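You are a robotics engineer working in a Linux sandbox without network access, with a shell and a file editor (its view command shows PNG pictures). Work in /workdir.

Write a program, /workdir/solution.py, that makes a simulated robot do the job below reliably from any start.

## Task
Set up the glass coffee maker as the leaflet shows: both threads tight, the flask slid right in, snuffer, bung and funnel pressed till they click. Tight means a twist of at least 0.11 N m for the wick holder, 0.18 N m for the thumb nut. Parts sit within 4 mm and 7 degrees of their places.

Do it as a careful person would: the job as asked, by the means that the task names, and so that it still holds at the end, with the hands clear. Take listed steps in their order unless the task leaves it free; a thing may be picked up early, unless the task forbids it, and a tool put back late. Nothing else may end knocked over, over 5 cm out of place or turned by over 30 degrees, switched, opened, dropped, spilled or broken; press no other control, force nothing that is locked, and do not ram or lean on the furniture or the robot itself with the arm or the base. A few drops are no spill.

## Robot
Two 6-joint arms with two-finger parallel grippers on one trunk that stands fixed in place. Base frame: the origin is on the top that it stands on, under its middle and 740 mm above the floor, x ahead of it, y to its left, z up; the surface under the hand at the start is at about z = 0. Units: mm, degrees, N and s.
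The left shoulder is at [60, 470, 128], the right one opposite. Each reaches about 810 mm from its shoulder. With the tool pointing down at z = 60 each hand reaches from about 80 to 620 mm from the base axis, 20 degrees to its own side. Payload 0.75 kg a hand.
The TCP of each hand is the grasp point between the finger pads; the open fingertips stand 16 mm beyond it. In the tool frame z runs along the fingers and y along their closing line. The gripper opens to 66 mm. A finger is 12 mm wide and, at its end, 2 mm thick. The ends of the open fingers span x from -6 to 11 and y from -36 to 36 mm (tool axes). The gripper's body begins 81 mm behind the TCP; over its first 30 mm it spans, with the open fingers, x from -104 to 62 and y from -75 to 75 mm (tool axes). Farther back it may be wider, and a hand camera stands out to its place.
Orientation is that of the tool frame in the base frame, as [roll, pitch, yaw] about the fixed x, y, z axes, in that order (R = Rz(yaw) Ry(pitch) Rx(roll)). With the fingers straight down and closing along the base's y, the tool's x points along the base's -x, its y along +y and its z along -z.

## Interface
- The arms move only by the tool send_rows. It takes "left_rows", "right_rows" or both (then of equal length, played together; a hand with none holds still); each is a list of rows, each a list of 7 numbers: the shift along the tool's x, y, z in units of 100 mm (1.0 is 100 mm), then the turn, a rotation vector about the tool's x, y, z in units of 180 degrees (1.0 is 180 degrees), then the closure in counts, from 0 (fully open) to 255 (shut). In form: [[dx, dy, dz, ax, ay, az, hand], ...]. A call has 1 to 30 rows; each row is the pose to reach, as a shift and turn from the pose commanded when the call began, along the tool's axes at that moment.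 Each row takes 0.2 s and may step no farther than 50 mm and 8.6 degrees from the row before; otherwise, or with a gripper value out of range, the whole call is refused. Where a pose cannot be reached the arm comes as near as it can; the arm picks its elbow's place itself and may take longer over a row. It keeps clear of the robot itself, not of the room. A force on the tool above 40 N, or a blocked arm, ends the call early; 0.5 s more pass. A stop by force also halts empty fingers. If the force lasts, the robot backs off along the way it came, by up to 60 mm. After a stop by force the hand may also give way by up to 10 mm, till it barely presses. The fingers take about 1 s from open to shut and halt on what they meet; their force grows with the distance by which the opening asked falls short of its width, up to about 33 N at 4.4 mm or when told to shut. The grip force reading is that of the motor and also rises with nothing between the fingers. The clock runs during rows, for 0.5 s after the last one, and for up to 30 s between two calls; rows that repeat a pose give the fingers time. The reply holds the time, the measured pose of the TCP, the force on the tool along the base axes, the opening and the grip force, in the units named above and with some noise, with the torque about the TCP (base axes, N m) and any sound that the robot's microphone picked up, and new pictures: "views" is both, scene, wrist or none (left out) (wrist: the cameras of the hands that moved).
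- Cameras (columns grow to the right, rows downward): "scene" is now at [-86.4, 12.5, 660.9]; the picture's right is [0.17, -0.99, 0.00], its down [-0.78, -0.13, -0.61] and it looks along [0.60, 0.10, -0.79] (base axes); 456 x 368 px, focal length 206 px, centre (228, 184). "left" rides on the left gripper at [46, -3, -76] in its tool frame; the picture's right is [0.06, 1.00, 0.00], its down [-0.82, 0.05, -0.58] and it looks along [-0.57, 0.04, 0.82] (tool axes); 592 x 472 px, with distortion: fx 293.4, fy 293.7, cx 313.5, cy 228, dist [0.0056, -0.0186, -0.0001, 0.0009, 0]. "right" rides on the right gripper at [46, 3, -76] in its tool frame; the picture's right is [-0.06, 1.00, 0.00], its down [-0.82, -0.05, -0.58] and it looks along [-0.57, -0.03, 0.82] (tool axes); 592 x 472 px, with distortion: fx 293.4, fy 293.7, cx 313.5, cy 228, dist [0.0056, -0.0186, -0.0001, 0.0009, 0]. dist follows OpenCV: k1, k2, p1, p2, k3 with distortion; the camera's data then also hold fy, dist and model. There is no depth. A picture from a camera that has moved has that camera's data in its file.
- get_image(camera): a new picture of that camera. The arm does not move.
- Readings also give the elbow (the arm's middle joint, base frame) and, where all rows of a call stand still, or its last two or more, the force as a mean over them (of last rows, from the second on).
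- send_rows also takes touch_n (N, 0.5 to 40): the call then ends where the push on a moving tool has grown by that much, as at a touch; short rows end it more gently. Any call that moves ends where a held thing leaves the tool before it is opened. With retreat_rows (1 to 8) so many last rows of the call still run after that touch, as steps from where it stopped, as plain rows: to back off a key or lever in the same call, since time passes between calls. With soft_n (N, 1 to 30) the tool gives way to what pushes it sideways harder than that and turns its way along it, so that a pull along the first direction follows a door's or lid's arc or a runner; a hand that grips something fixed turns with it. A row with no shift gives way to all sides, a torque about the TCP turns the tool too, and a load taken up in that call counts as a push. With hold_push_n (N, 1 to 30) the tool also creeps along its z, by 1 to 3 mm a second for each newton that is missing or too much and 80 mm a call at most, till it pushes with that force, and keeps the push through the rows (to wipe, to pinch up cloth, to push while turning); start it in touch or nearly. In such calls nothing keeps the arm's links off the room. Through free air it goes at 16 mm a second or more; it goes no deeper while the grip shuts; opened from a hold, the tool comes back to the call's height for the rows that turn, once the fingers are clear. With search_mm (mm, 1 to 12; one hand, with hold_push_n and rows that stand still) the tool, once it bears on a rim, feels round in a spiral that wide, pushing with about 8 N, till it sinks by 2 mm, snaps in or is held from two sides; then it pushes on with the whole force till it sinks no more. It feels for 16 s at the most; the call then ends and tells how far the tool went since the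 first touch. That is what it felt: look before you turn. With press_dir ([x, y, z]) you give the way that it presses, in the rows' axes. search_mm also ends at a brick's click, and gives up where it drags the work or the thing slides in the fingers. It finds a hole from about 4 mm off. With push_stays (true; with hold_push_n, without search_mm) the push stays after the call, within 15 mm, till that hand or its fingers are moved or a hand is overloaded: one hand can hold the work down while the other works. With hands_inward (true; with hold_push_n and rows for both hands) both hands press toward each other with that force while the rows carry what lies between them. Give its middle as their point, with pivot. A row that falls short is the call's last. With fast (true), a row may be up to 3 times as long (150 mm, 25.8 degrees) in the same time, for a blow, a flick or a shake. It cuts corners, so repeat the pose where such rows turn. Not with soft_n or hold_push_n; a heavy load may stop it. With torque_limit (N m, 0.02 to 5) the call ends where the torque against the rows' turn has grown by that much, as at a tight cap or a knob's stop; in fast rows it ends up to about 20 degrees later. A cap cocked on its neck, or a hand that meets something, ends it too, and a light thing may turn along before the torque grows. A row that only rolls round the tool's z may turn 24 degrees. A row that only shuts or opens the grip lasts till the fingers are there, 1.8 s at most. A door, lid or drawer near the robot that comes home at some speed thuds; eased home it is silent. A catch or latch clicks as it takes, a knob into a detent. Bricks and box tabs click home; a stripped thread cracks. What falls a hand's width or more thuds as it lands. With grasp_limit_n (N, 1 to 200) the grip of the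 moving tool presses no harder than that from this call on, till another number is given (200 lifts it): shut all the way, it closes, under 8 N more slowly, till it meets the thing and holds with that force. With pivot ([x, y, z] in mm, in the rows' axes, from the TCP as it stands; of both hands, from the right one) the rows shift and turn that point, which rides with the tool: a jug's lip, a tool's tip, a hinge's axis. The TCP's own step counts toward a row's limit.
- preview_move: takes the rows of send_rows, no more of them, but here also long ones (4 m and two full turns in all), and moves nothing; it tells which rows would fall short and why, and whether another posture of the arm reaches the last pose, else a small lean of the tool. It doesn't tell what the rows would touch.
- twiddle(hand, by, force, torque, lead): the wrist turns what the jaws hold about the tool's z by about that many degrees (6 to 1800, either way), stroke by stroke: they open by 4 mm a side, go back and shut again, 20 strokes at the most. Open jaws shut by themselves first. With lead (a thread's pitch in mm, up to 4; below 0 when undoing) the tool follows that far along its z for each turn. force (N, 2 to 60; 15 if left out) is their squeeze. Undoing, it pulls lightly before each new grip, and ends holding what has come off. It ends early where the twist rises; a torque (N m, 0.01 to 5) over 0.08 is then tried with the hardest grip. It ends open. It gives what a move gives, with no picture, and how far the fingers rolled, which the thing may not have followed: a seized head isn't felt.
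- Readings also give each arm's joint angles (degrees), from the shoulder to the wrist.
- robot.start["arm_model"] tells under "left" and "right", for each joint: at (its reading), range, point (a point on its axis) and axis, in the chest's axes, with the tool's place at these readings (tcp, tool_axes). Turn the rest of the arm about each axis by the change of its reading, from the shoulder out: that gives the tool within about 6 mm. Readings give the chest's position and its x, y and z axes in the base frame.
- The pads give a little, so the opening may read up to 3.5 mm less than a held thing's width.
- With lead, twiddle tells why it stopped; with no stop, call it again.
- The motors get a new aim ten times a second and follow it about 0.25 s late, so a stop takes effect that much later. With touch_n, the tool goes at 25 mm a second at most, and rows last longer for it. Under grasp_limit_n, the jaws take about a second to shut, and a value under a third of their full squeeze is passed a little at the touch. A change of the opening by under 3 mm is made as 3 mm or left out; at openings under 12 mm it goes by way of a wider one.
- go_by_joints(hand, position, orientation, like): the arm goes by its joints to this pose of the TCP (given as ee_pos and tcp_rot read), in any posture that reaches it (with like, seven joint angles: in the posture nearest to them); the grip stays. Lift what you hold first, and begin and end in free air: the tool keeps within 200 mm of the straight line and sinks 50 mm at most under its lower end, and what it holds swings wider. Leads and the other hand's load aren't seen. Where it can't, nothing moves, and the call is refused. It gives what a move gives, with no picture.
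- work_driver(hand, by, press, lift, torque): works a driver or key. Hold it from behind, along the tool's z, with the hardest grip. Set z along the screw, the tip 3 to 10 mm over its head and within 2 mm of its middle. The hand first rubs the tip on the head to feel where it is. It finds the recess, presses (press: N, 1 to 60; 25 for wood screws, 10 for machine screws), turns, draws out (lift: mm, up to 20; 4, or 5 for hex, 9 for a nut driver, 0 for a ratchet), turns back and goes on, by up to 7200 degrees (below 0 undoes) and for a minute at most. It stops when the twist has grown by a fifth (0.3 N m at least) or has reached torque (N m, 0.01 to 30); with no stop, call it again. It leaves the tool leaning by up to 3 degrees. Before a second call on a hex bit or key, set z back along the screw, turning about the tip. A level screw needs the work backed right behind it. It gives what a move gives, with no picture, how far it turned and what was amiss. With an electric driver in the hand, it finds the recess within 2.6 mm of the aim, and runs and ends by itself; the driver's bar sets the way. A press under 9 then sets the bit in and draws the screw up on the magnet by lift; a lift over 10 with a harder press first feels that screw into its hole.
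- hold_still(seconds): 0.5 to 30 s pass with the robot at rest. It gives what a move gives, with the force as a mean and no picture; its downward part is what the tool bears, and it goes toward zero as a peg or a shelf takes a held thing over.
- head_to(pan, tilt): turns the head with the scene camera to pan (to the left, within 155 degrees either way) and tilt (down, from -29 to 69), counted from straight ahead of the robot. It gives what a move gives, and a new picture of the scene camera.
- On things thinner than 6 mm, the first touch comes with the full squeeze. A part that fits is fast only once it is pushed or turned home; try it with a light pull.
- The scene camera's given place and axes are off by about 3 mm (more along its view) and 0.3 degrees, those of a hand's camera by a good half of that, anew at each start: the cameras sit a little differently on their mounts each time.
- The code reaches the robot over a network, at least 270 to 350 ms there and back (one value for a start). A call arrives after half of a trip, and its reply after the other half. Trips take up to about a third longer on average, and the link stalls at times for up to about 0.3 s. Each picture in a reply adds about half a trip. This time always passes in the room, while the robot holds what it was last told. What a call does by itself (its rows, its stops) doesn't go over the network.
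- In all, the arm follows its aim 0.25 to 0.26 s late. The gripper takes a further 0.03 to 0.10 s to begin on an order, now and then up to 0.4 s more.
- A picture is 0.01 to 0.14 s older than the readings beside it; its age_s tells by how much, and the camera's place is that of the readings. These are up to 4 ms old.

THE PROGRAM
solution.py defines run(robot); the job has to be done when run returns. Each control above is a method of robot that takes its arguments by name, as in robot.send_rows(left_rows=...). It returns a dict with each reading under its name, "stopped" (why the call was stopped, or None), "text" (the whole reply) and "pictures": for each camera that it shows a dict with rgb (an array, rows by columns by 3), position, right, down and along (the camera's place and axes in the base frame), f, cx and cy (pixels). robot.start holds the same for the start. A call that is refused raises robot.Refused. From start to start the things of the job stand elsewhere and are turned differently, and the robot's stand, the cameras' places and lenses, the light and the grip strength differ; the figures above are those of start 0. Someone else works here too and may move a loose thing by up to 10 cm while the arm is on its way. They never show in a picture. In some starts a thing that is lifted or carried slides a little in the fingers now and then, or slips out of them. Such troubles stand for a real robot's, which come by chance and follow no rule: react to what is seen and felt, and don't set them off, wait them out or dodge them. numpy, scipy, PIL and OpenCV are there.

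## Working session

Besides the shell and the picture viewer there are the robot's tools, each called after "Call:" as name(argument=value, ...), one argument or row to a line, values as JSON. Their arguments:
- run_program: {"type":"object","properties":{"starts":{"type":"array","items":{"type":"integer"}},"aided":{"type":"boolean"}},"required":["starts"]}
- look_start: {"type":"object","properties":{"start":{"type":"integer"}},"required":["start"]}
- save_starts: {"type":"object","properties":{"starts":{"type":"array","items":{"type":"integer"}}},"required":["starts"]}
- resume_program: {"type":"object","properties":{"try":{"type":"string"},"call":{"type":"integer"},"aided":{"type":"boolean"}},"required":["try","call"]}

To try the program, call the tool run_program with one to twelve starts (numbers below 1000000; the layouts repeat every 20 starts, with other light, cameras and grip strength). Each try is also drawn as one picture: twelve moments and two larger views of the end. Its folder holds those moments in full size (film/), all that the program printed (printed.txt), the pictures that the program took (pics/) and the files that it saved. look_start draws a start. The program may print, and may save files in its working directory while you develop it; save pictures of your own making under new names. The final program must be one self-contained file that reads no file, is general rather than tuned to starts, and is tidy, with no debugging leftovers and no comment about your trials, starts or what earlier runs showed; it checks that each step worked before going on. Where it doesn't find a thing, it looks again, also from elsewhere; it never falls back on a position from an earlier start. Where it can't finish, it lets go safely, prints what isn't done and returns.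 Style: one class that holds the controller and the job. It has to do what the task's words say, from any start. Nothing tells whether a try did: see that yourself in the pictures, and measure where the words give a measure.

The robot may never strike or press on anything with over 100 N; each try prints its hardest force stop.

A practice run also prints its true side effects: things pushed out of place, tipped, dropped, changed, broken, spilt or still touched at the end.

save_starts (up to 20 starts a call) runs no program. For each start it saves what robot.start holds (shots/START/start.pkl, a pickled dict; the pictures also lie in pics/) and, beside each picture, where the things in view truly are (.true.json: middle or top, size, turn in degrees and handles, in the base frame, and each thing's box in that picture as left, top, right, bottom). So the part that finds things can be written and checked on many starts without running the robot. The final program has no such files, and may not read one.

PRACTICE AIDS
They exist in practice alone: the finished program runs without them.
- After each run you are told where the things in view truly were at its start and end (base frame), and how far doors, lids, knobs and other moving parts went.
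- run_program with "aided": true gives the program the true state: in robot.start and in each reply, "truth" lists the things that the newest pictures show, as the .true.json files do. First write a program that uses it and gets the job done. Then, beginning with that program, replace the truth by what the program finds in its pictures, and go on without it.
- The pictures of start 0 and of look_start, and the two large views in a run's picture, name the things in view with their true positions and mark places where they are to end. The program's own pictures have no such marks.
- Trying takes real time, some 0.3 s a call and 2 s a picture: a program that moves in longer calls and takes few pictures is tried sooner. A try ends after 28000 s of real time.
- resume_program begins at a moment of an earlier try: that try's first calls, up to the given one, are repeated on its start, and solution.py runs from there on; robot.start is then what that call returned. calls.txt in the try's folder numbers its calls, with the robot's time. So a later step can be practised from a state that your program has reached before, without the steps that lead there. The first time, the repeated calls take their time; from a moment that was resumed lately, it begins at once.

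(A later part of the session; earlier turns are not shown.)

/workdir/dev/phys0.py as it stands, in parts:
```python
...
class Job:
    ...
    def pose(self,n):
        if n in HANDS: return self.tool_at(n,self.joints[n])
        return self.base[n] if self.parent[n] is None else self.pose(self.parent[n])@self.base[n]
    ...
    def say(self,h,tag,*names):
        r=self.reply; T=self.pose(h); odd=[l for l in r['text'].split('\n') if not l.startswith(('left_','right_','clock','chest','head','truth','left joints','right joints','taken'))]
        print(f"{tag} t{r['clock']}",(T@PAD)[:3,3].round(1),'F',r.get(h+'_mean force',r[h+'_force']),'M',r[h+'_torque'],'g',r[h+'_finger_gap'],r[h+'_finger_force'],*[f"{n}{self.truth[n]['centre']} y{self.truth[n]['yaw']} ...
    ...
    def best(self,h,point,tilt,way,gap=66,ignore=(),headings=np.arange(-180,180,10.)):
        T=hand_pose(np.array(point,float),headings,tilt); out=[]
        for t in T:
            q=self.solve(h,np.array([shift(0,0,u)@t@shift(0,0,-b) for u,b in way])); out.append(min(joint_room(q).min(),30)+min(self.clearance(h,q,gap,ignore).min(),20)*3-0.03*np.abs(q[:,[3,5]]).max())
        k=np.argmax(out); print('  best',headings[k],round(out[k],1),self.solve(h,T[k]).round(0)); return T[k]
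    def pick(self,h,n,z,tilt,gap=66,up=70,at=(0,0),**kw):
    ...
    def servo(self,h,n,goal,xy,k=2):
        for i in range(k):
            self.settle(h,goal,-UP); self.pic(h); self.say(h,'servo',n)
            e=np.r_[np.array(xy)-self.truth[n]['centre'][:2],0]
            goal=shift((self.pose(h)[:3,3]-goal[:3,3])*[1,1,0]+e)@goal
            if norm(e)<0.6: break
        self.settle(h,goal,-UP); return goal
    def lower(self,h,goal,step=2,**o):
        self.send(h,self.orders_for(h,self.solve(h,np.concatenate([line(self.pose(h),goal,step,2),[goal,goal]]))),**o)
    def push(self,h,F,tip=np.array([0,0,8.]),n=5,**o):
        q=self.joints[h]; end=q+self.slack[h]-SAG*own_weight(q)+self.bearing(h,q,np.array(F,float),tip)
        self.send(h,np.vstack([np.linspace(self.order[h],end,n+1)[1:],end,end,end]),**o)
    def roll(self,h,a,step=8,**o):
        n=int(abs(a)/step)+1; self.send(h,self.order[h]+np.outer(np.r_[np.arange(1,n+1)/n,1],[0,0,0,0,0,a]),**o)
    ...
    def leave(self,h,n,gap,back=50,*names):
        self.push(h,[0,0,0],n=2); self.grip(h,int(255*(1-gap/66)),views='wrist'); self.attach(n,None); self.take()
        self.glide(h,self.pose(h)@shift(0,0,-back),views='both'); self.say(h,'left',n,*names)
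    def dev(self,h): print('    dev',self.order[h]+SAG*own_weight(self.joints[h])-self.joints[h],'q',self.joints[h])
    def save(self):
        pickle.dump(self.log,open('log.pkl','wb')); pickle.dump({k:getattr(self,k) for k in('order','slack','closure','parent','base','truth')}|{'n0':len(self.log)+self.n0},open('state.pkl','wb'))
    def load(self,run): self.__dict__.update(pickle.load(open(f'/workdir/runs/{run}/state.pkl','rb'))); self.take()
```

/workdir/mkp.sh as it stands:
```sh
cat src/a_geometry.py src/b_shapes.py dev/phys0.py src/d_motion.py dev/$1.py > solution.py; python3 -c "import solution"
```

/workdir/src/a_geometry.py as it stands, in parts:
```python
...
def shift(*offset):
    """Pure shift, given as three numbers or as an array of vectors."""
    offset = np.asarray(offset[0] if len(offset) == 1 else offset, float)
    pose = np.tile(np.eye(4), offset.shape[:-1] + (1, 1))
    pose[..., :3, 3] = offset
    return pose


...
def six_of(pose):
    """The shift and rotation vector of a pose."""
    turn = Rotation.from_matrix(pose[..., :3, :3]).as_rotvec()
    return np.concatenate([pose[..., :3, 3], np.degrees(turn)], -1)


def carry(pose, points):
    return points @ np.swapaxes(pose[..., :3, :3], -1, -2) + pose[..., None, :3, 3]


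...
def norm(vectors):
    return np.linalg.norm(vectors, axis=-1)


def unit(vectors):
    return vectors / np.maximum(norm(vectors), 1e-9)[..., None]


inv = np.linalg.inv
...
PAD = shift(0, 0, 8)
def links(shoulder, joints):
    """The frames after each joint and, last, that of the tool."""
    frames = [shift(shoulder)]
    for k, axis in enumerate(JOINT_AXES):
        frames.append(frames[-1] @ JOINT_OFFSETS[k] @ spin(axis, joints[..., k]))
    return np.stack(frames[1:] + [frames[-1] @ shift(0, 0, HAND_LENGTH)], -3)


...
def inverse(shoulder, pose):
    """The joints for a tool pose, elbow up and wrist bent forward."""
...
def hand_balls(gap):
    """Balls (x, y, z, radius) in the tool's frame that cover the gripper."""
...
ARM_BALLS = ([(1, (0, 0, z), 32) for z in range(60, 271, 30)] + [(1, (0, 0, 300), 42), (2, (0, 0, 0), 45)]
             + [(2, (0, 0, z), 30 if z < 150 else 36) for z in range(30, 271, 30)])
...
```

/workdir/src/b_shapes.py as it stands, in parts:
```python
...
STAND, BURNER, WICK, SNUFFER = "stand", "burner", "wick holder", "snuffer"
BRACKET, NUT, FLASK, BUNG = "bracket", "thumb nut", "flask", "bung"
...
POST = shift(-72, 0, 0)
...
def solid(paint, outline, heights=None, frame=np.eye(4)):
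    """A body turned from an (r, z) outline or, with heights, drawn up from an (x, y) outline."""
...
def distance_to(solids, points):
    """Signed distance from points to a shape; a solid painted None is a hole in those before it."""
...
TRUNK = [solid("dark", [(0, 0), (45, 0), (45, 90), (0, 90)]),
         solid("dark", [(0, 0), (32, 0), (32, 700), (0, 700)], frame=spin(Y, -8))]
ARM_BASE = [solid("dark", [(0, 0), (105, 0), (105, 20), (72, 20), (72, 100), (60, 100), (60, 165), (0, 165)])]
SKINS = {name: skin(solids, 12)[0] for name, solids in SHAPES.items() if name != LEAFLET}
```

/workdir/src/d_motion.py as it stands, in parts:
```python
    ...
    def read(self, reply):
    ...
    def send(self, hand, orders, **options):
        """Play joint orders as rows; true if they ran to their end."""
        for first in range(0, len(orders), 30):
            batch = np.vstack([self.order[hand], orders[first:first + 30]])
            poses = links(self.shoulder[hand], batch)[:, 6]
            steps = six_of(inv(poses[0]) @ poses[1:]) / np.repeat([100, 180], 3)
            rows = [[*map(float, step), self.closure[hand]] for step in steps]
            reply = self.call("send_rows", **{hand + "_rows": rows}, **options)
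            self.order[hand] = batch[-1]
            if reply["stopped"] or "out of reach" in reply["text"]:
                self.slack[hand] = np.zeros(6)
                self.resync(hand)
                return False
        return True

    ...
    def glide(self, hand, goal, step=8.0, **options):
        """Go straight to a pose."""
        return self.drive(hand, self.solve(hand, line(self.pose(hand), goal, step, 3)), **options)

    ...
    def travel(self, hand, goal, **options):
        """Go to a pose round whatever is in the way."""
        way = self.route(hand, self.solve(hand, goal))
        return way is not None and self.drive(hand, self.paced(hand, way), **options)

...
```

```bash
cd /workdir && cat > dev/sc.py <<'EOF'
import pickle,re,sys
exec(open('src/a_geometry.py').read()); exec(open('src/b_shapes.py').read())
np.set_printoptions(precision=1,suppress=True,linewidth=200)
D=pickle.load(open('runs/020_start1/D.pkl','rb')); S=np.array([60,-470,128.]); E=[]
for kind,A,B,t in D:
    m=re.search(r"row 9 \(row 9: the arm would meet the robot's body; short by ([\d.]+) mm and ([\d.]+)",t)
    if m:
        u=unit(A[:3,3]-B[:3,3]); E.append((kind,shift(u*float(m[1]))@B,float(m[1])/norm(A[:3,3]-B[:3,3]),True))
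    elif t.startswith('every'): E.append((kind,B,0,False))
def body(T,gap=66):
    q=inverse(S,T); fr=links(S,q); b=hand_balls(gap)
    arm=np.array([(fr[l]@[*c,1])[:3] for l,c,_ in ARM_BALLS]); return np.vstack([arm,carry(T,b[:,:3])]),np.r_[[r for _,_,r in ARM_BALLS],b[:,3]],q
if __name__=='__main__':
  import matplotlib
EOF
cat >> dev/sc.py <<'EOF'
EOF
sed -i '/^if __name__/,$d' dev/sc.py
cat > dev/sc1.py <<'EOF'
exec(open('dev/sc.py').read())
n=len(ARM_BALLS); hb=hand_balls(66)
for kind,T,f,hit in E:
    c,r,q=body(T)
    if kind=='base':
        db=distance_to(ARM_BASE,c[n:]-S*[1,1,0])-r[n:]; own=(norm(c[n:,None]-c[None,:n-6])-r[:n-6]-r[n:,None]); k=db.argmin(); o=np.unravel_index(own.argmin(),own.shape)
        print(kind,int(hit),'%.2f'%f,'base %.0f'%db.min(),hb[k,:3],'r,z',norm(c[n+k,:2]-S[:2]).round(),c[n+k,2].round(),'own %.0f'%own.min(),hb[o[0],:3],o[1],'q',q.round())
EOF
python3 dev/sc1.py | sort -k5 -n | awk 'NR%2==0' | head -90
```

```text
base 0 0.00 base -24 [  2.  -34.5  13.5] r,z 29.0 144.0 own 37 [  8. -42. -32.] 0 q [ 19. -63. 145.  -2.  97.  75.]
base 1 0.09 base -24 [ 2.  34.5 13.5] r,z 31.0 144.0 own 36 [ -8.  42. -32.] 0 q [ -41.  -57.  145.   11.  100. -127.]
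base 1 0.05 base -19 [  2.  -34.5  13.5] r,z 24.0 149.0 own 31 [ -4. -37.  -4.] 0 q [121. -49. 144. -11. 106. 151.]
base 1 0.07 base -18 [  4. -37.  -4.] r,z 46.0 141.0 own 46 [ 10. -45. -50.] 0 q [ -1. -58. 148.  -0.  90.  60.]
base 1 0.20 base -18 [  8.  42. -32.] r,z 52.0 150.0 own 39 [  8.  63. -96.] 0 q [  35.  -52.  152.   20.   88. -112.]
base 0 0.00 base -15 [-4. 37. -4.] r,z 50.0 147.0 own 47 [ -92.   12. -104.] 1 q [   4.  -63.  148.    0.   95. -153.]
base 1 0.16 base -14 [ 10.  45. -50.] r,z 58.0 162.0 own 50 [  8.  63. -96.] 0 q [ 36. -50. 150.   0.  79. -73.]
base 1 0.11 base -13 [ -8. -42. -32.] r,z 57.0 158.0 own 57 [-10. -45. -50.] 0 q [ 90. -55. 149.  -0.  85. 132.]
base 1 0.20 base -13 [-10. -45. -50.] r,z 59.0 163.0 own 47 [ -8. -63. -96.] 0 q [113. -48. 151. -12.  81. 109.]
base 0 0.00 base -11 [ -6. -39. -16.] r,z 55.0 148.0 own 33 [ -92.  -12. -104.] 1 q [103. -63. 150.  -0.  93. 162.]
base 1 0.11 base -11 [  8.  42. -32.] r,z 55.0 164.0 own 56 [ 10.  45. -50.] 0 q [ 84. -54. 148.   0.  86. -53.]
base 0 0.00 base -8 [-2.  34.5 13.5] r,z 21.0 160.0 own 39 [-4. 37. -4.] 0 q [ 26. -63. 142.   0. 100. -95.]
base 1 0.13 base -6 [  6.  39. -16.] r,z 57.0 165.0 own 41 [ 10.  45. -50.] 0 q [  45.  -60.  149.   22.   96. -102.]
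base 1 0.23 base -5 [ 10. -45. -50.] r,z 67.0 159.0 own 57 [  8. -63. -96.] 0 q [-18. -34. 149.  20.  88.  39.]
base 0 0.00 base -4 [-2.  34.5 13.5] r,z 35.0 163.0 own 48 [-4. 37. -4.] 0 q [  60.  -62.  141.    0.  101. -130.]
base 1 0.14 base -4 [  2.  -34.5  13.5] r,z 104.0 15.0 own 93 [ -92.  -12. -104.] 0 q [ 94.  18. 136. -19.  84. 171.]
base 1 0.40 base -4 [-102.  -12. -122.] r,z 75.0 150.0 own 51 [-102.  -12. -122.] 0 q [ 35. -23. 155.  -0.  48. 152.]
base 1 0.07 base -2 [ 2.  34.5 13.5] r,z 30.0 165.0 own 29 [-2.  34.5 13.5] 0 q [  23.  -38.  140.   13.  112. -158.]
base 1 0.23 base -1 [  6.  39. -16.] r,z 64.0 168.0 own 42 [ 10.  45. -50.] 0 q [  40.  -48.  148.   29.  101. -125.]
base 1 0.10 base 0 [ 10.  45. -50.] r,z 72.0 163.0 own 51 [ 48.   0. -80.] 0 q [ 55. -55. 152.   0.  83. -21.]
base 0 0.00 base 2 [-2.  34.5 13.5] r,z 56.0 169.0 own 65 [ 3.  35.5  6. ] 0 q [ 49. -62. 140.   0. 102. -21.]
base 0 0.00 base 4 [ -2.  -34.5  13.5] r,z 19.0 172.0 own 38 [  2.  -34.5  13.5] 0 q [ 28. -63. 140.  -0. 103.  85.]
base 0 0.00 base 4 [ -2.  -34.5  13.5] r,z 38.0 171.0 own 49 [  3.  -35.5   6. ] 0 q [102. -62. 140.  -0. 102.  51.]
base 1 0.23 base 4 [-2.  34.5 13.5] r,z 74.0 106.0 own 63 [ 10.  45. -50.] 0 q [ 91. -17. 144. -22.  96. -24.]
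base 0 0.00 base 5 [-2.  34.5 13.5] r,z 18.0 172.0 own 38 [ 2.  34.5 13.5] 0 q [108. -63. 140.   0. 103. -85.]
base 1 0.20 base 6 [ -2.  -34.5  13.5] r,z 114.0 17.0 own 74 [ -92.  -12. -104.] 0 q [ 48.   4. 140. -11.  75. 170.]
base 1 0.33 base 7 [ 48.   0. -80.] r,z 92.0 108.0 own 94 [ 48.   0. -80.] 0 q [  1. -28. 158.  -0.  50.   2.]
base 1 0.19 base 9 [   0.    0. -200.] r,z 105.0 174.0 own 57 [   0.    0. -200.] 0 q [127. -21. 169. -79.  37. 130.]
base 1 0.31 base 12 [  2.  -34.5  13.5] r,z 119.0 17.0 own 110 [ 48.   0. -80.] 0 q [ 42.   2. 141.   5.  74.   5.]
base 1 0.33 base 12 [ 2.  34.5 13.5] r,z 119.0 18.0 own 114 [ 48.   0. -80.] 0 q [ 17.   2. 141.  -9.  73.  -9.]
base 1 0.30 base 14 [ 48.   0. -80.] r,z 96.0 116.0 own 89 [ 48.   0. -80.] 0 q [ 30. -21. 154.   1.  58.   3.]
base 1 0.29 base 15 [ 48.   0. -80.] r,z 90.0 141.0 own 83 [ 48.   0. -80.] 0 q [ 33. -36. 155.  -0.  61.  14.]
base 1 0.35 base 16 [ 48.   0. -80.] r,z 101.0 108.0 own 100 [ 48.   0. -80.] 0 q [-20. -26. 157.  -0.  49.  10.]
base 1 0.29 base 17 [ 10.  47. -68.] r,z 90.0 173.0 own 70 [  8.  63. -96.] 0 q [ 79. -40. 148.   0.  72. -79.]
base 1 0.39 base 17 [ -2.  -34.5  13.5] r,z 125.0 18.0 own 98 [ -92.  -12. -104.] 0 q [141.   6. 142. -27.  73. 160.]
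base 1 0.38 base 18 [ -2.  -34.5  13.5] r,z 126.0 16.0 own 70 [-102.  -12. -122.] 0 q [ 18.  -8. 146. -12.  64. 160.]
base 1 0.36 base 19 [ 48.   0. -80.] r,z 105.0 108.0 own 103 [ 48.   0. -80.] 0 q [ 80. -26. 157.   0.  49. -19.]
base 1 0.30 base 22 [-10. -47. -68.] r,z 96.0 169.0 own 76 [ -8. -63. -96.] 0 q [ 49. -39. 148.  -0.  71. 118.]
base 1 0.52 base 22 [ -8.  63. -96.] r,z 107.0 109.0 own 99 [ -8.  63. -96.] 0 q [ 99. -19. 158. -40.  46. -66.]
base 1 0.43 base 24 [-3.  35.5  6. ] r,z 132.0 22.0 own 93 [ -8.  63. -96.] 0 q [ 70. -22. 154.   0.  48. -99.]
base 1 0.36 base 26 [ -8. -63. -96.] r,z 100.0 169.0 own 85 [ -8. -63. -96.] 0 q [ 55. -32. 150.  -0.  62. 120.]
base 1 0.39 base 26 [ -8.  63. -96.] r,z 101.0 161.0 own 85 [ -8.  63. -96.] 0 q [  91.  -29.  150.    0.   59. -104.]
base 1 0.43 base 26 [  3.  -35.5   6. ] r,z 134.0 22.0 own 94 [  8. -63. -96.] 0 q [ 65. -21. 153.  -0.  48.  83.]
base 1 0.44 base 27 [ -3.  -35.5   6. ] r,z 135.0 23.0 own 108 [ -8. -63. -96.] 0 q [ 23. -10. 148. -21.  59. 142.]
base 1 0.37 base 28 [ -8. -63. -96.] r,z 100.0 177.0 own 84 [ -8. -63. -96.] 0 q [ -8. -32. 148.  -4.  65. 119.]
base 1 0.43 base 29 [ 3.  35.5  6. ] r,z 138.0 22.0 own 101 [  8.  63. -96.] 0 q [ 73. -22. 154.   0.  48. -57.]
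base 1 0.50 base 29 [  8. -63. -96.] r,z 113.0 117.0 own 101 [  8. -63. -96.] 0 q [  5. -19. 154. -25.  46. 104.]
base 1 0.41 base 30 [ 3.  35.5  6. ] r,z 138.0 22.0 own 106 [  8.  63. -96.] 0 q [ 68. -22. 154.   0.  48. -47.]
base 1 0.43 base 30 [-102.  -12. -122.] r,z 109.0 150.0 own 81 [-102.  -12. -122.] 0 q [-17. -21. 153.  -0.  48. 135.]
base 1 0.39 base 31 [ 3.  35.5  6. ] r,z 139.0 22.0 own 114 [  8.  63. -96.] 0 q [-16. -24. 155.   0.  49. -32.]
base 1 0.45 base 31 [ -8. -63. -96.] r,z 112.0 124.0 own 98 [ -8. -63. -96.] 0 q [ 11. -20. 152.  -0.  48.  93.]
base 1 0.43 base 32 [ -3.  -35.5   6. ] r,z 141.0 22.0 own 87 [-102.  -12. -122.] 0 q [ 57. -22. 154.  -0.  48. 131.]
base 1 0.39 base 33 [ -8.  63. -96.] r,z 108.0 164.0 own 91 [ -8.  63. -96.] 0 q [  56.  -29.  150.    0.   60. -120.]
base 1 0.44 base 33 [ -3.  -35.5   6. ] r,z 141.0 22.0 own 103 [ -8. -63. -96.] 0 q [ 77. -21. 153.  -0.  48. 121.]
base 1 0.45 base 33 [-3.  35.5  6. ] r,z 142.0 22.0 own 101 [ -8.  63. -96.] 0 q [   5.  -20.  152.    0.   48. -113.]
base 1 0.46 base 33 [  8.  63. -96.] r,z 114.0 124.0 own 100 [  8.  63. -96.] 0 q [105. -20. 152.   0.  47. -80.]
base 1 0.46 base 33 [  8. -63. -96.] r,z 115.0 124.0 own 100 [  8. -63. -96.] 0 q [-13. -19. 152.  -0.  47.  79.]
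base 1 0.41 base 34 [ 3.  35.5  6. ] r,z 143.0 22.0 own 114 [  8.  63. -96.] 0 q [ 47. -22. 154.   0.  48. -37.]
base 1 0.45 base 34 [ -3.  -35.5   6. ] r,z 143.0 22.0 own 102 [ -8. -63. -96.] 0 q [ 63. -20. 152.  -0.  47. 113.]
base 1 0.46 base 34 [  8.  63. -96.] r,z 116.0 124.0 own 101 [  8.  63. -96.] 0 q [ 53. -19. 152.   0.  47. -86.]
base 1 0.48 base 34 [  8.  63. -96.] r,z 116.0 123.0 own 102 [  8.  63. -96.] 0 q [-14. -19. 152.   7.  47. -95.]
base 1 0.44 base 35 [ 3.  35.5  6. ] r,z 143.0 22.0 own 108 [  8.  63. -96.] 0 q [ 79. -21. 153.   0.  48. -50.]
base 1 0.46 base 35 [ -92.  -12. -104.] r,z 116.0 132.0 own 84 [-102.  -12. -122.] 0 q [ 32. -20. 152.  -0.  47. 136.]
base 1 0.47 base 35 [ -8. -63. -96.] r,z 117.0 124.0 own 102 [ -8. -63. -96.] 0 q [ 54. -19. 152.  -0.  47. 100.]
base 1 0.42 base 36 [ 3.  35.5  6. ] r,z 144.0 22.0 own 113 [  8.  63. -96.] 0 q [-16. -22. 154.   0.  48. -41.]
base 1 0.45 base 36 [  4. -37.  -4.] r,z 145.0 24.0 own 114 [ -92.  -12. -104.] 0 q [ 40.  10. 144. -39.  72. 160.]
base 1 0.47 base 36 [ -8. -63. -96.] r,z 118.0 123.0 own 103 [ -8. -63. -96.] 0 q [-12. -19. 152.   5.  47. 101.]
base 1 0.47 base 37 [  8.  63. -96.] r,z 118.0 124.0 own 103 [  8.  63. -96.] 0 q [ 55. -19. 151.   0.  47. -75.]
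base 1 0.47 base 37 [-2.  34.5 13.5] r,z 142.0 28.0 own 103 [  8.  63. -96.] 0 q [ 45. -14. 147. -21.  60. -46.]
base 1 0.41 base 38 [ 48.   0. -80.] r,z 123.0 108.0 own 117 [ 48.   0. -80.] 0 q [ 21. -22. 154.   0.  48. -27.]
base 1 0.41 base 39 [  2.  -34.5  13.5] r,z 140.0 34.0 own 102 [  8. -63. -96.] 0 q [ 71. -26. 152.  -0.  54.  47.]
base 1 0.47 base 39 [ 3.  35.5  6. ] r,z 148.0 22.0 own 106 [  8.  63. -96.] 0 q [107. -19. 151.   0.  47. -67.]
base 1 0.46 base 40 [ 3.  35.5  6. ] r,z 148.0 22.0 own 109 [  8.  63. -96.] 0 q [ 93. -19. 152.   0.  47. -57.]
base 1 0.47 base 40 [ -3.  -35.5   6. ] r,z 148.0 22.0 own 107 [ -8. -63. -96.] 0 q [-13. -19. 152.  -0.  47. 117.]
base 1 0.50 base 40 [  4. -37.  -4.] r,z 148.0 27.0 own 107 [ -8. -63. -96.] 0 q [128.  -2. 148. -38.  62. 147.]
base 1 0.40 base 41 [ -8. -63. -96.] r,z 116.0 159.0 own 94 [-102.  -12. -122.] 0 q [ 24. -28. 150.  -0.  58. 127.]
base 1 0.38 base 42 [  8. -63. -96.] r,z 117.0 163.0 own 99 [  8. -63. -96.] 0 q [ 55. -30. 150.  -0.  60.  45.]
base 1 0.49 base 42 [ -8. -63. -96.] r,z 124.0 124.0 own 108 [ -8. -63. -96.] 0 q [ 36. -18. 151.  -0.  47. 110.]
base 1 0.46 base 43 [  3.  -35.5   6. ] r,z 151.0 22.0 own 114 [  8. -63. -96.] 0 q [ -8. -19. 152.  -0.  47.  50.]
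base 1 0.41 base 44 [  2.  -34.5  13.5] r,z 147.0 32.0 own 114 [  8. -63. -96.] 0 q [-17. -25. 152.  -0.  53.  37.]
base 1 0.46 base 44 [ 3.  35.5  6. ] r,z 152.0 22.0 own 117 [  8.  63. -96.] 0 q [ 35. -19. 152.   0.  47. -46.]
base 1 0.47 base 44 [ 3.  35.5  6. ] r,z 152.0 22.0 own 114 [  8.  63. -96.] 0 q [ 43. -19. 152.   0.  47. -51.]
base 1 0.48 base 44 [ -3.  -35.5   6. ] r,z 152.0 22.0 own 111 [-102.  -12. -122.] 0 q [ 31. -18. 151.  -0.  47. 122.]
base 1 0.59 base 44 [  8.  63. -96.] r,z 131.0 69.0 own 114 [   0.    0. -200.] 0 q [ -52.    7.  156.   72.   61. -161.]
base 1 0.48 base 45 [ 3.  35.5  6. ] r,z 153.0 22.0 own 112 [  8.  63. -96.] 0 q [ 34. -18. 151.   0.  47. -59.]
base 1 0.48 base 46 [  3.  -35.5   6. ] r,z 154.0 22.0 own 116 [  8. -63. -96.] 0 q [-18. -18. 151.  -0.  47.  50.]
base 1 0.42 base 47 [  8. -63. -96.] r,z 122.0 149.0 own 104 [  8. -63. -96.] 0 q [-14. -25. 150.  -0.  55.  51.]
```

```bash
cd /workdir && cat > dev/sc2.py <<'EOF'
exec(open('dev/sc.py').read())
rows=[]
for kind,T,f,hit in E:
    q=inverse(S,T); p=(T@PAD)[:3,3]
    if kind=='base' and abs(T[2,2]+1)<1e-6: rows.append((round(p[2]),round(q[5]),round(q[0]),round(norm(p[:2]-S[:2])),int(hit)))
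a=[r for r in rows if r[0]==20]; a.sort(key=lambda r:r[1]); print([(r[1],r[2],r[3]) for r in a])
a=[r for r in rows if r[0]!=20]; a.sort(); print(a)
rows=[]
for kind,T,f,hit in E:
    q=inverse(S,T); p=(T@PAD)[:3,3]
    if kind=='trunk':
        c,r,q=body(T); d=distance_to(TRUNK,c)-r; k=d.argmin(); n=len(ARM_BALLS)
        print(int(hit),'r %.0f z %.0f az %.0f'%(norm(p[:2]),p[2],np.degrees(np.arctan2(p[1],p[0]))),'tilt %.0f'%np.degrees(np.arccos(-T[2,2])),'d %.0f'%d.min(),hand_balls(66)[k-n,:3] if k>=n else k,c[k].round(),end=' | ' if len(rows)%2==0 else '\n'); rows.append(0)
EOF
python3 dev/sc2.py
```

```text
[(-158, 1, 157), (-155, -2, 161), (-117, -14, 182), (-113, 5, 175), (-112, 3, 175), (-111, 15, 180), (-108, 32, 185), (-99, 29, 182), (-99, 70, 168), (-98, 73, 168), (-89, 54, 177), (-86, 53, 179), (-81, 24, 179), (-80, 105, 177), (-80, 105, 177), (-79, 102, 176), (-77, 18, 179), (-75, 55, 181), (-67, 107, 181), (-59, 34, 184), (-59, 74, 168), (-58, 77, 170), (-57, 73, 168), (-57, 93, 178), (-51, 43, 180), (-50, 79, 171), (-47, 68, 165), (-47, 80, 171), (-47, 34, 179), (-46, 35, 178), (-44, 11, 176), (-41, -16, 167), (-37, 47, 164), (-33, -9, 163), (-32, -16, 158), (-27, 21, 164), (-19, 80, 149), (-16, -11, 146), (-14, 19, 152), (-8, 29, 145), (2, 1, 140), (10, -20, 148), (33, 5, 166), (42, -10, 176), (50, -8, 179), (50, -18, 182), (54, 9, 171), (64, -9, 181), (74, 35, 184), (79, -13, 178), (83, 65, 170), (83, 35, 180), (91, -11, 178), (92, 107, 175), (93, 11, 175), (100, 54, 180), (110, 17, 180), (110, 36, 185), (113, 63, 176), (117, 80, 170), (117, 59, 177), (117, 36, 185), (117, -13, 180), (121, 77, 172), (122, 31, 183), (124, 81, 173), (125, 37, 182), (131, 57, 168), (135, -17, 170), (136, 32, 177), (139, 54, 162), (152, 35, 160)]
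[(28, -39, 75, 165, 1), (29, 61, 75, 167, 1), (35, 52, 89, 165, 1), (37, 37, -17, 167, 1), (40, 47, 71, 165, 1), (45, -130, 18, 163, 1), (45, 48, 61, 166, 1), (45, 51, -14, 172, 1), (46, -44, 80, 161, 1), (53, 14, 33, 136, 1), (55, 127, 24, 167, 1), (57, -104, 91, 164, 1), (59, 45, 55, 160, 1), (60, -120, 56, 164, 1), (65, 120, 55, 156, 1), (72, -81, 27, 163, 1), (75, 68, 15, 157, 1), (80, 132, -18, 144, 1), (93, 118, 49, 141, 1), (94, -9, 61, 113, 1), (95, -90, 91, 147, 1), (97, -79, 79, 138, 1), (99, 79, 11, 106, 1), (101, -86, 101, 103, 1), (104, -73, 36, 104, 1), (105, -21, 55, 87, 1), (116, -60, 88, 98, 1), (118, 132, 90, 89, 1), (121, 154, 95, 71, 1), (124, -53, 84, 90, 1), (124, 162, 103, 60, 0), (126, -76, 78, 88, 1), (129, 60, -1, 78, 1), (130, 91, 92, 78, 1), (134, -22, 90, 60, 0), (135, -153, 4, 60, 0), (136, 23, 29, 64, 1), (143, 61, 29, 66, 1), (151, -80, -8, 60, 0), (165, -95, 26, 56, 0), (169, -130, 60, 56, 0), (169, -125, 59, 56, 0), (169, -93, 28, 56, 0), (174, -21, 49, 56, 0), (177, 51, 102, 56, 0), (177, 56, 87, 56, 0), (178, -85, 108, 52, 0), (178, 85, 28, 52, 0), (182, 163, 28, 52, 0)]
1 r 121 z 20 az -27 tilt 0 d -14 [-102.   12. -122.] [ 14. -13. 150.] | 1 r 108 z 20 az -88 tilt 16 d -7 [  8.  63. -96.] [-22. -39. 117.]
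1 r 129 z 20 az -91 tilt 0 d -20 [-102.  -12. -122.] [-31. -30. 150.] | 1 r 34 z 196 az -80 tilt 33 d -11 [-2.  34.5 13.5] [-27. -24. 192.]
1 r 106 z 20 az -81 tilt 0 d -0 [ -8.  63. -96.] [ -4. -45. 124.] | 1 r 109 z 20 az -4 tilt 0 d 5 [ 10.  47. -68.] [63.  6. 96.]
1 r 103 z 20 az -102 tilt 0 d -9 [ -8. -63. -96.] [-14. -38. 124.] | 1 r 87 z 63 az -14 tilt 0 d -1 [ -6.  39. -16.] [ 45. -21.  87.]
1 r 79 z 20 az -12 tilt 0 d 1 [ 48.   0. -80.] [ 29. -19. 108.] | 1 r 110 z 20 az -103 tilt 12 d -17 [-102.  -12. -122.] [-14. -33. 168.]
1 r 89 z 228 az -79 tilt 0 d -37 [-102.  -12. -122.] [-55. -14. 358.] | 1 r 95 z 20 az -73 tilt 0 d -5 [ -92.  -12. -104.] [-48. -38. 132.]
1 r 105 z 20 az -99 tilt 0 d -7 [  8.  63. -96.] [-20. -40. 124.] | 1 r 81 z 20 az -18 tilt 0 d -5 [ -92.   12. -104.] [  9.  38. 132.]
1 r 71 z 182 az -104 tilt 0 d -6 [ 48.   0. -80.] [-54. -38. 270.] | 1 r 78 z 20 az -5 tilt 0 d -0 [ 48.   0. -80.] [ 32.   7. 108.]
1 r 128 z 20 az -66 tilt 0 d -15 [-102.  -12. -122.] [  4. -26. 150.] | 1 r 77 z 20 az -56 tilt 0 d 1 [ 48.   0. -80.] [ 29. -18. 108.]
1 r 99 z 184 az -111 tilt 0 d -18 [ -8.  63. -96.] [-39. -29. 288.] | 1 r 109 z 20 az -115 tilt 0 d -15 [ -92.   12. -104.] [ 10. -25. 132.]
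1 r 26 z 226 az -30 tilt 0 d -37 [ -8.  63. -96.] [-38.   6. 330.] | 1 r 125 z 20 az -55 tilt 0 d -16 [-102.  -12. -122.] [  3. -26. 150.]
1 r 110 z 20 az -2 tilt 0 d -15 [-102.  -12. -122.] [  9. -20. 150.] | 1 r 106 z 20 az -90 tilt 0 d -3 [ -8.  63. -96.] [-15. -44. 124.]
1 r 79 z 20 az -7 tilt 0 d -1 [ 48.   0. -80.] [ 31.   1. 108.] | 1 r 132 z 20 az -72 tilt 31 d -0 [ -8. -63. -96.] [ 21. -40. 105.]
1 r 102 z 20 az -101 tilt 0 d -5 [ -8.  63. -96.] [-35. -39. 124.] | 1 r 96 z 41 az -66 tilt 0 d -5 [  8.  63. -96.] [  2. -36. 145.]
1 r 122 z 20 az -29 tilt 0 d -13 [-102.  -12. -122.] [ 14. -16. 150.] | 1 r 15 z 119 az -86 tilt 29 d -22 [ -92.   12. -104.] [ -8.  12. 262.]
1 r 87 z 61 az -87 tilt 0 d -10 [ -92.  -12. -104.] [-60. -21. 173.] | 1 r 194 z 20 az -87 tilt 35 d -14 [-102.  -12. -122.] [-29. -40.  68.]
1 r 106 z 20 az -14 tilt 0 d 2 [ 10. -47. -68.] [ 55. -25.  96.] | 1 r 36 z 169 az -53 tilt nan d -31 [ 48.   0. -80.] [-20.  -5. 257.]
1 r 112 z 59 az -22 tilt 2 d -20 [-102.   12. -122.] [  0. -18. 186.] | 1 r 88 z 20 az -24 tilt 0 d 2 [ 10. -47. -68.] [ 34. -49.  96.]
1 r 100 z 20 az -78 tilt 0 d 2 [-10. -47. -68.] [ 31. -51.  96.] | 1 r 106 z 20 az -76 tilt 0 d 0 [ 10. -47. -68.] [ 17. -56.  96.]
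1 r 79 z 25 az -48 tilt 0 d -4 [ 48.   0. -80.] [ 20. -24. 113.] | 1 r 93 z 45 az -66 tilt 0 d -7 [  8.  63. -96.] [  3. -32. 149.]
1 r 95 z 20 az -66 tilt 0 d -20 [-102.  -12. -122.] [-42. -23. 150.] | 1 r 100 z 20 az -103 tilt 0 d -18 [ -92.  -12. -104.] [-52.  -9. 132.]
1 r 71 z 191 az -91 tilt 65 d -4 [ -8.  42. -32.] [-42. -36. 215.] | 1 r 14 z 159 az -17 tilt 10 d -16 [ 48.   0. -80.] [-10.  18. 254.]
0 r 102 z 20 az -59 tilt 0 d 9 [ 48.   0. -80.] [ 47. -40. 108.] | 1 r 80 z 20 az -66 tilt 0 d -2 [ 48.   0. -80.] [ -5. -44. 108.]
1 r 104 z 20 az -87 tilt 0 d -3 [ -8. -63. -96.] [-14. -44. 124.] | 1 r 106 z 20 az -21 tilt 0 d 3 [ 10. -47. -68.] [ 52. -31.  96.]
1 r 164 z 45 az -1 tilt 24 d -11 [-102.  -12. -122.] [ 19. -19. 123.] | 1 r 88 z 172 az -100 tilt 0 d -21 [  8. -63. -96.] [-29. -25. 276.]
1 r 43 z 175 az -72 tilt 0 d -19 [ 10.  45. -50.] [ -7.   1. 233.] | 1 r 47 z 179 az -55 tilt 0 d -16 [ -72.   -8. -120.] [-46. -35. 307.]
1 r 122 z 20 az -117 tilt 0 d -16 [ -92.   12. -104.] [ -3. -32. 132.] | 1 r 98 z 20 az -88 tilt 36 d 13 [ -8.  42. -32.] [-25. -62.  57.]
1 r 108 z 20 az -56 tilt 18 d -7 [ 10.  47. -68.] [ 37. -37.  89.] | 1 r 85 z 20 az -33 tilt 0 d 3 [ 48.   0. -80.] [ 30. -22. 108.]
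1 r 107 z 71 az -86 tilt 44 d -16 [  8. -63. -96.] [-38. -27. 152.] | 1 r 106 z 20 az -88 tilt 0 d -2 [  8. -63. -96.] [ -2. -43. 124.]
1 r 70 z 20 az -96 tilt 58 d 2 [-2.  34.5 13.5] [-27. -41.  19.] | 1 r 91 z 51 az -11 tilt 0 d -4 [ -8.  42. -32.] [49. -3. 91.]
1 r 66 z 76 az -33 tilt 36 d -11 [-2.  34.5 13.5] [ 21. -30.  73.] | 0 r 0 z 232 az -121 tilt 28 d -32 [ -92.  -12. -104.] [-32.   1. 374.]
1 r 99 z 20 az -86 tilt 0 d 2 [ 10.  47. -68.] [ 26. -54.  96.] | 1 r 106 z 20 az -76 tilt 0 d 0 [-10. -47. -68.] [ 18. -55.  96.]
1 r 107 z 20 az -17 tilt 0 d 1 [-10.  47. -68.] [ 56. -20.  96.] | 1 r 123 z 20 az -128 tilt 11 d -18 [-102.   12. -122.] [-36. -31. 167.]
1 r 104 z 20 az -85 tilt 0 d -3 [  8.  63. -96.] [-10. -43. 124.] | 1 r 91 z 20 az -113 tilt 0 d -5 [ -8.  63. -96.] [-54. -23. 124.]
1 r 115 z 185 az -120 tilt nan d 11 [ -72.   -8. -120.] [-94. -37. 313.] | 1 r 93 z 20 az -62 tilt 3 d -9 [ -92.  -12. -104.] [-43. -35. 127.]/workdir/dev/sc2.py:13: RuntimeWarning: invalid value encountered in arccos
  print(int(hit),'r %.0f z %.0f az %.0f'%(norm(p[:2]),p[2],np.degrees(np.arctan2(p[1],p[0]))),'tilt %.0f'%np.degrees(np.arccos(-T[2,2])),'d %.0f'%d.min(),hand_balls(66)[k-n,:3] if k>=n else k,c[k].round(),end=' | ' if len(rows)%2==0 else '\n'); rows.append(0)
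```

```bash
cd /workdir && cat > dev/sc3.py <<'EOF'
exec(open('dev/sc.py').read())
from scipy.optimize import least_squares
B=[(T,hit) for kind,T,f,hit in E if kind=='base' and hit and (T@PAD)[2,3]<125]
TT=np.array([b[0] for b in B]); print(len(TT))
def res(p,ret=False):
    x0,x1,y,z,r0,h0,r1,h1=p
    g=np.linspace(0,1,15)
    pts=np.array([(x0+(x1-x0)*a,s*y,z) for a in g for s in(-1,1)]+[(x,y*(2*a-1),z) for a in g for x in (x0,x1)]+[(x,s*y,z-a*110) for a in g for x in(x0,x1) for s in(-1,1)])
    P=carry(TT,pts)-S*[1,1,0]; r=norm(P[...,:2]); h=P[...,2]
    n=unit(np.array([h1-h0,r0-r1])); d=np.maximum(np.maximum(r-r0,h-h1),(r-r0)*n[0]+(h-h0)*n[1])
    return d.min(1)
f=least_squares(res,[-28,28,73,10,108,20,75,85],loss='soft_l1',f_scale=3); print(f.x,np.percentile(res(f.x),[0,5,25,50,75,95,100]))
r=res(f.x)
for k in np.argsort(-np.abs(r))[:12]: print(r[k].round(),(TT[k]@PAD)[2,3].round(),inverse(S,TT[k]).round())
EOF
python3 dev/sc3.py
```

```text
144
[-22.9  23.6  56.5 -31.9 173.5 -54.5  78.5 144.8] [-15.9  -8.7  -4.   -0.1   3.9  10.4  23.9]
24.0 88.0 [  17.  -17.  139.   13.   82. -155.]
19.0 124.0 [ 84. -54. 148.   0.  86. -53.]
-16.0 103.0 [-18. -34. 149.  20.  88.  39.]
16.0 121.0 [ 95. -60. 150.  -0.  90. 154.]
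14.0 20.0 [ 71.   0. 153. -59.  58. 149.]
14.0 118.0 [ 90. -55. 149.  -0.  85. 132.]
12.0 20.0 [ 42.   2. 141.   5.  74.   5.]
11.0 20.0 [ -52.    7.  156.   72.   61. -161.]
-11.0 20.0 [127. -21. 169. -79.  37. 130.]
11.0 116.0 [ 88. -52. 149.   0.  83. -60.]
-10.0 20.0 [ 90. -19. 154. -21.  50. 115.]
-10.0 20.0 [ 74. -22. 154.   0.  48. -59.]
```

```bash
cd /workdir && cat > dev/sc4.py <<'EOF'
exec(open('dev/sc.py').read())
n=len(ARM_BALLS); hb=hand_balls(66)
for o in ([(0,0),(108,0),(108,140),(60,185),(0,185)],[(0,0),(125,0),(108,60),(108,130),(60,185),(0,185)],[(0,0),(128,0),(110,60),(108,150),(60,185),(0,185)]):
    AB=[solid('dark',o)]; R=[]
    for kind,T,f,hit in E:
        if kind=='base' and hit:
            c,r,q=body(T); db=distance_to(AB,c[n:]-S*[1,1,0])-r[n:]; R.append((db.min(),(T@PAD)[2,3],*q))
    R=np.array(R); print(np.percentile(R[:,0],[0,10,50,90,95,100])); print(R[np.argsort(-R[:,0])[:6]].round())
EOF
python3 dev/sc4.py
```

```text
[-58.  -45.   -7.6   6.6   9.8  16.7]
[[  17.   20.   40.   10.  144.  -39.   72.  160.]
 [  13.   20.  141.    6.  142.  -27.   73.  160.]
 [  13.   20.  -63.   12.  146.   49.   71. -161.]
 [  12.   20.  -10.  -20.  152.   -0.   47.   42.]
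 [  10.   20.  -18.  -18.  151.   -0.   47.   50.]
 [  10.   20.   11.  -20.  152.    0.   47.  -44.]]
[-55.  -43.   -7.9   5.3   8.9  16.7]
[[  17.   20.   40.   10.  144.  -39.   72.  160.]
 [  13.   20.  -63.   12.  146.   49.   71. -161.]
 [  12.   20.  -10.  -20.  152.   -0.   47.   42.]
 [  10.   20.  -18.  -18.  151.   -0.   47.   50.]
 [  10.   20.   11.  -20.  152.    0.   47.  -44.]
 [  10.   88.   17.  -17.  139.   13.   82. -155.]]
[-58.2 -48.1  -9.8   4.7   8.1  15.3]
[[  15.   20.   40.   10.  144.  -39.   72.  160.]
 [  11.   20.  -10.  -20.  152.   -0.   47.   42.]
 [  11.   20.  -63.   12.  146.   49.   71. -161.]
 [   9.   20.  -18.  -18.  151.   -0.   47.   50.]
 [   9.   20.   11.  -20.  152.    0.   47.  -44.]
 [   9.   20.   35.  -19.  152.    0.   47.  -46.]]
```

```bash
cd /workdir && python3 - <<'EOF'
s=open('src/b_shapes.py').read()
s=s.replace("[(0, 0), (105, 0), (105, 20), (72, 20), (72, 100), (60, 100), (60, 165), (0, 165)]","[(0, 0), (128, 0), (110, 60), (108, 150), (60, 185), (0, 185)]")
open('src/b_shapes.py','w').write(s)
EOF
cat > dev/e6.py <<'EOF'

def run(robot):
    j=Job(robot); h='right'; j.load('018_start1')
    try:
        j.leave(h,BRACKET,36,50,STAND)
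        T=j.pick(h,NUT,16,22,46)
        T=shift(110,70,0)@T
        assert j.travel(h,shift(0,0,30)@T); j.glide(h,shift(0,0,5)@T); j.lower(h,shift(0,0,0)@T); j.leave(h,NUT,46,50)
        j.pick(h,NUT,16,0,46)
        post=(j.pose(STAND)@POST)[:3,3]; print(post)
        T=j.best(h,post+[0,0,196+16],0,[(0,0),(20,0),(50,0)],28,[NUT,BRACKET,STAND],headings=np.array([160.,170,180,-170]))
        assert j.travel(h,shift(0,0,45)@T,views='both'); j.glide(h,shift(0,0,18)@T); G=j.servo(h,NUT,shift(0,0,15)@T,post[:2]+[.3,0])
        for d in (5,8,11,14):
            j.lower(h,shift(0,0,-d)@G,views='wrist'); j.say(h,'down',NUT); j.dev(h)
        j.push(h,[0,0,-4])
        for k in range(8):
            j.roll(h,30,views='wrist'); j.say(h,'roll',NUT,STAND); j.dev(h)
    finally: j.save()
EOF
sh mkp.sh e6
```

```text
(no output)
```

Call:
resume_program(
  try="018_start1",
  call=231,
  aided=true,
)

```text
start 1: the program crashed; ended at 565 s after 38 calls; force stops 0; side effects: none; picture: runs/021_start1/film.png
truly, at the start (base frame, mm): coffee maker stand middle [221.0, -12.0, 104.0], turned 94.0 degrees; spirit burner middle [297.0, -221.0, 18.0], turned 106.0 degrees; flask bracket middle [101.0, -177.0, 10.0], turned 104.0 degrees; coffee flask middle [233.0, 204.0, 63.0], turned 69.0 degrees; filter rod middle [100.0, 288.0, 75.0], turned 57.0 degrees; funnel lid middle [243.0, 323.0, 17.0], turned 119.0 degrees; wick holder middle [354.0, 8.0, 14.0], turned 67.0 degrees; snuffer cap middle [257.0, -321.0, 9.0], turned 61.0 degrees; thumb nut middle [168.0, -379.0, 12.0], turned 70.0 degrees; rubber bung middle [351.0, 95.0, 12.0], turned 110.0 degrees; glass funnel middle [56.0, 221.0, 127.0], turned 57.0 degrees; funnel holder middle [70.0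, 248.0, 65.0], turned 57.0 degrees
truly, at the end (base frame, mm): coffee maker stand middle [221.0, -13.0, 104.0], turned 93.0 degrees; spirit burner middle [220.0, 1.0, 24.0], turned 71.0 degrees; flask bracket middle [221.0, -24.0, 185.0], turned 93.0 degrees; coffee flask middle [233.0, 204.0, 63.0], turned 69.0 degrees; filter rod middle [100.0, 288.0, 75.0], turned 57.0 degrees; funnel lid middle [243.0, 323.0, 17.0], turned 119.0 degrees; wick holder middle [220.0, 1.0, 46.0], turned 0.0 degrees; snuffer cap middle [220.0, 1.0, 56.0], turned 148.0 degrees; thumb nut middle [168.0, -379.0, 12.0], turned 70.0 degrees; rubber bung middle [351.0, 95.0, 12.0], turned 110.0 degrees; glass funnel middle [56.0, 221.0, 127.0], turned 57.0 degrees; funnel holder middle [70.0, 248.0, 65.0], turned 57.0 degrees
 12.0] y70.0 t0
   expected [ 169.67 -392.86   35.63]
left t526.8 [ 276.  -292.9   63.5] F [0.0, -0.3, -1.7] M [0.04, -0.09, 0.03] g 46.2 0.1 thumb nut[168.0, -379.0, 12.0] y70.0 t0
  best 80.0 -50.9 [ 39. -30. 160.   4.  48. -39.]
at thumb nut t542.1 [ 168.6 -377.4   64.5] F [0.6, 3.4, 3.4] M [-0.09, 0.13, -0.07] g 46.0 0.1 thumb nut[168.0, -379.0, 12.0] y70.0 t0 right hand out of reach, approached as far as the arm can: row 1 (row 1: the arm would meet the robot's body; short by 49.0 mm and 2.0 degrees)
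shut t543.8 [ 167.5 -378.3   63.4] F [0.28, 1.73, 1.01] M [0.02, -0.02, -0.01] g 0.0 25.1 thumb nut[168.0, -379.0, 12.0] y70.0 t0
lifted t545.6 [ 165.4 -382.5   83.4] F [0.5, -1.4, -2.6] M [0.02, -0.01, 0.02] g 0.0 25.1 thumb nut[168.0, -379.0, 12.0] y70.0 t0
   expected [ 164.7  -384.3    20.07]
[223.98 -69.92   0.  ]
  best 160.0 77.4 [ 67.  14.  73.   4.  91. -92.]
servo t564.1 [223.7 -70.8 227.1] F [1.5, 5.0, 1.9] M [-0.04, 0.04, 0.04] g 0.0 25.5 thumb nut[168.0, -379.0, 12.0] y70.0 t0
Traceback (most recent call last):
  File "solution.py", line 562, in run
    assert j.travel(h,shift(0,0,45)@T,views='both'); j.glide(h,shift(0,0,18)@T); G=j.servo(h,NUT,shift(0,0,15)@T,post[:2]+[.3,0])
                                                                                   ~~~~~~~^^^^^^^^^^^^^^^^^^^^^^^^^^^^^^^^^^^^^^^
  File "solution.py", line 351, in servo
    self.settle(h,goal,-UP); self.pic(h); self.say(h,'servo',n)
    ~~~~~~~~~~~^^^^^^^^^^^^
  File "solution.py", line 443, in settle
    self.drive(hand, target - np.outer([1, 1, 0.6, 0.25, 0], back))
    ~~~~~~~~~~^^^^^^^^^^^^^^^^^^^^^^^^^^^^^^^^^^^^^^^^^^^^^^^^^^^^^
  File "solution.py", line 425, in drive
    arrived = self.send(hand, np.vstack([orders, orders[-1]]), **options)
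  File "solution.py", line 404, in send
    reply = self.call("send_rows", **{hand + "_rows": rows}, **options)
  File "solution.py", line 379, in call
    self.read(getattr(self.robot, control)(**arguments))
              ~~~~~~~~~~~~~~~~~~~~~~~~~~~~^^^^^^^^^^^^^
Refused: row 1 steps farther than a row can; nothing moved
```

```bash
cd /workdir && head -12 runs/021_start1/printed.txt | cut -c1-330
```

```text
left t494.1 [221.3 -72.1 238.2] F [-2.9, -5.1, -3.0] M [0.03, -0.02, 0.01] g 36.0 0.0 bracket[221.0, -24.0, 185.0] y93.0 t2 stand[221.0, -13.0, 104.0] y93.0 t0
  best -80.0 -25.3 [ 60. -14. 152. -12.  58. 151.]
at thumb nut t510.1 [ 164.1 -367.1   50.7] F [-0.4, 0.2, 1.4] M [-0.01, 0.04, 0.03] g 46.0 0.0 thumb nut[168.0, -379.0, 12.0] y70.0 t0 right hand out of reach, approached as far as the arm can: row 1 (row 1: the arm would meet the robot's body; short by 37.0 mm and 1.0 degrees)
shut t511.8 [ 164.7 -367.9   50.2] F [-0.48, 0.25, 0.86] M [0.03, -0.05, 0.02] g 0.0 24.1 thumb nut[168.0, -379.0, 12.0] y70.0 t0
lifted t514.0 [ 167.8 -381.7   85.8] F [-1.8, 0.2, -2.6] M [0.06, -0.04, -0.06] g 0.0 23.0 thumb nut[168.0, -379.0, 12.0] y70.0 t0
   expected [ 169.67 -392.86   35.63]
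left t526.8 [ 276.  -292.9   63.5] F [0.0, -0.3, -1.7] M [0.04, -0.09, 0.03] g 46.2 0.1 thumb nut[168.0, -379.0, 12.0] y70.0 t0
  best 80.0 -50.9 [ 39. -30. 160.   4.  48. -39.]
at thumb nut t542.1 [ 168.6 -377.4   64.5] F [0.6, 3.4, 3.4] M [-0.09, 0.13, -0.07] g 46.0 0.1 thumb nut[168.0, -379.0, 12.0] y70.0 t0 right hand out of reach, approached as far as the arm can: row 1 (row 1: the arm would meet the robot's body; short by 49.0 mm and 2.0 degrees)
shut t543.8 [ 167.5 -378.3   63.4] F [0.28, 1.73, 1.01] M [0.02, -0.02, -0.01] g 0.0 25.1 thumb nut[168.0, -379.0, 12.0] y70.0 t0
lifted t545.6 [ 165.4 -382.5   83.4] F [0.5, -1.4, -2.6] M [0.02, -0.01, 0.02] g 0.0 25.1 thumb nut[168.0, -379.0, 12.0] y70.0 t0
   expected [ 164.7  -384.3    20.07]
```

```bash
cd /workdir && sed -i 's/j.pick(h,NUT,16,22,46)/j.pick(h,NUT,16,-25,46)/' dev/e6.py && python3 - <<'EOF'
s=open('src/d_motion.py').read()
s=s.replace('''        """Play joint orders as rows; true if they ran to their end."""
''','''        """Play joint orders as rows; true if they ran to their end."""
        ends = np.vstack([self.order[hand], orders])
        tools = links(self.shoulder[hand], ends)[:, 6]
        steps = six_of(inv(tools[:-1]) @ tools[1:])
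        counts = np.maximum(norm(steps[:, :3]) / 42, norm(steps[:, 3:]) / 7.5).astype(int) + 1
        orders = np.vstack([np.linspace(a, b, count + 1)[1:] for a, b, count in zip(ends, ends[1:], counts)])
''')
open('src/d_motion.py','w').write(s)
EOF
sh mkp.sh e6
```

```text
(no output)
```

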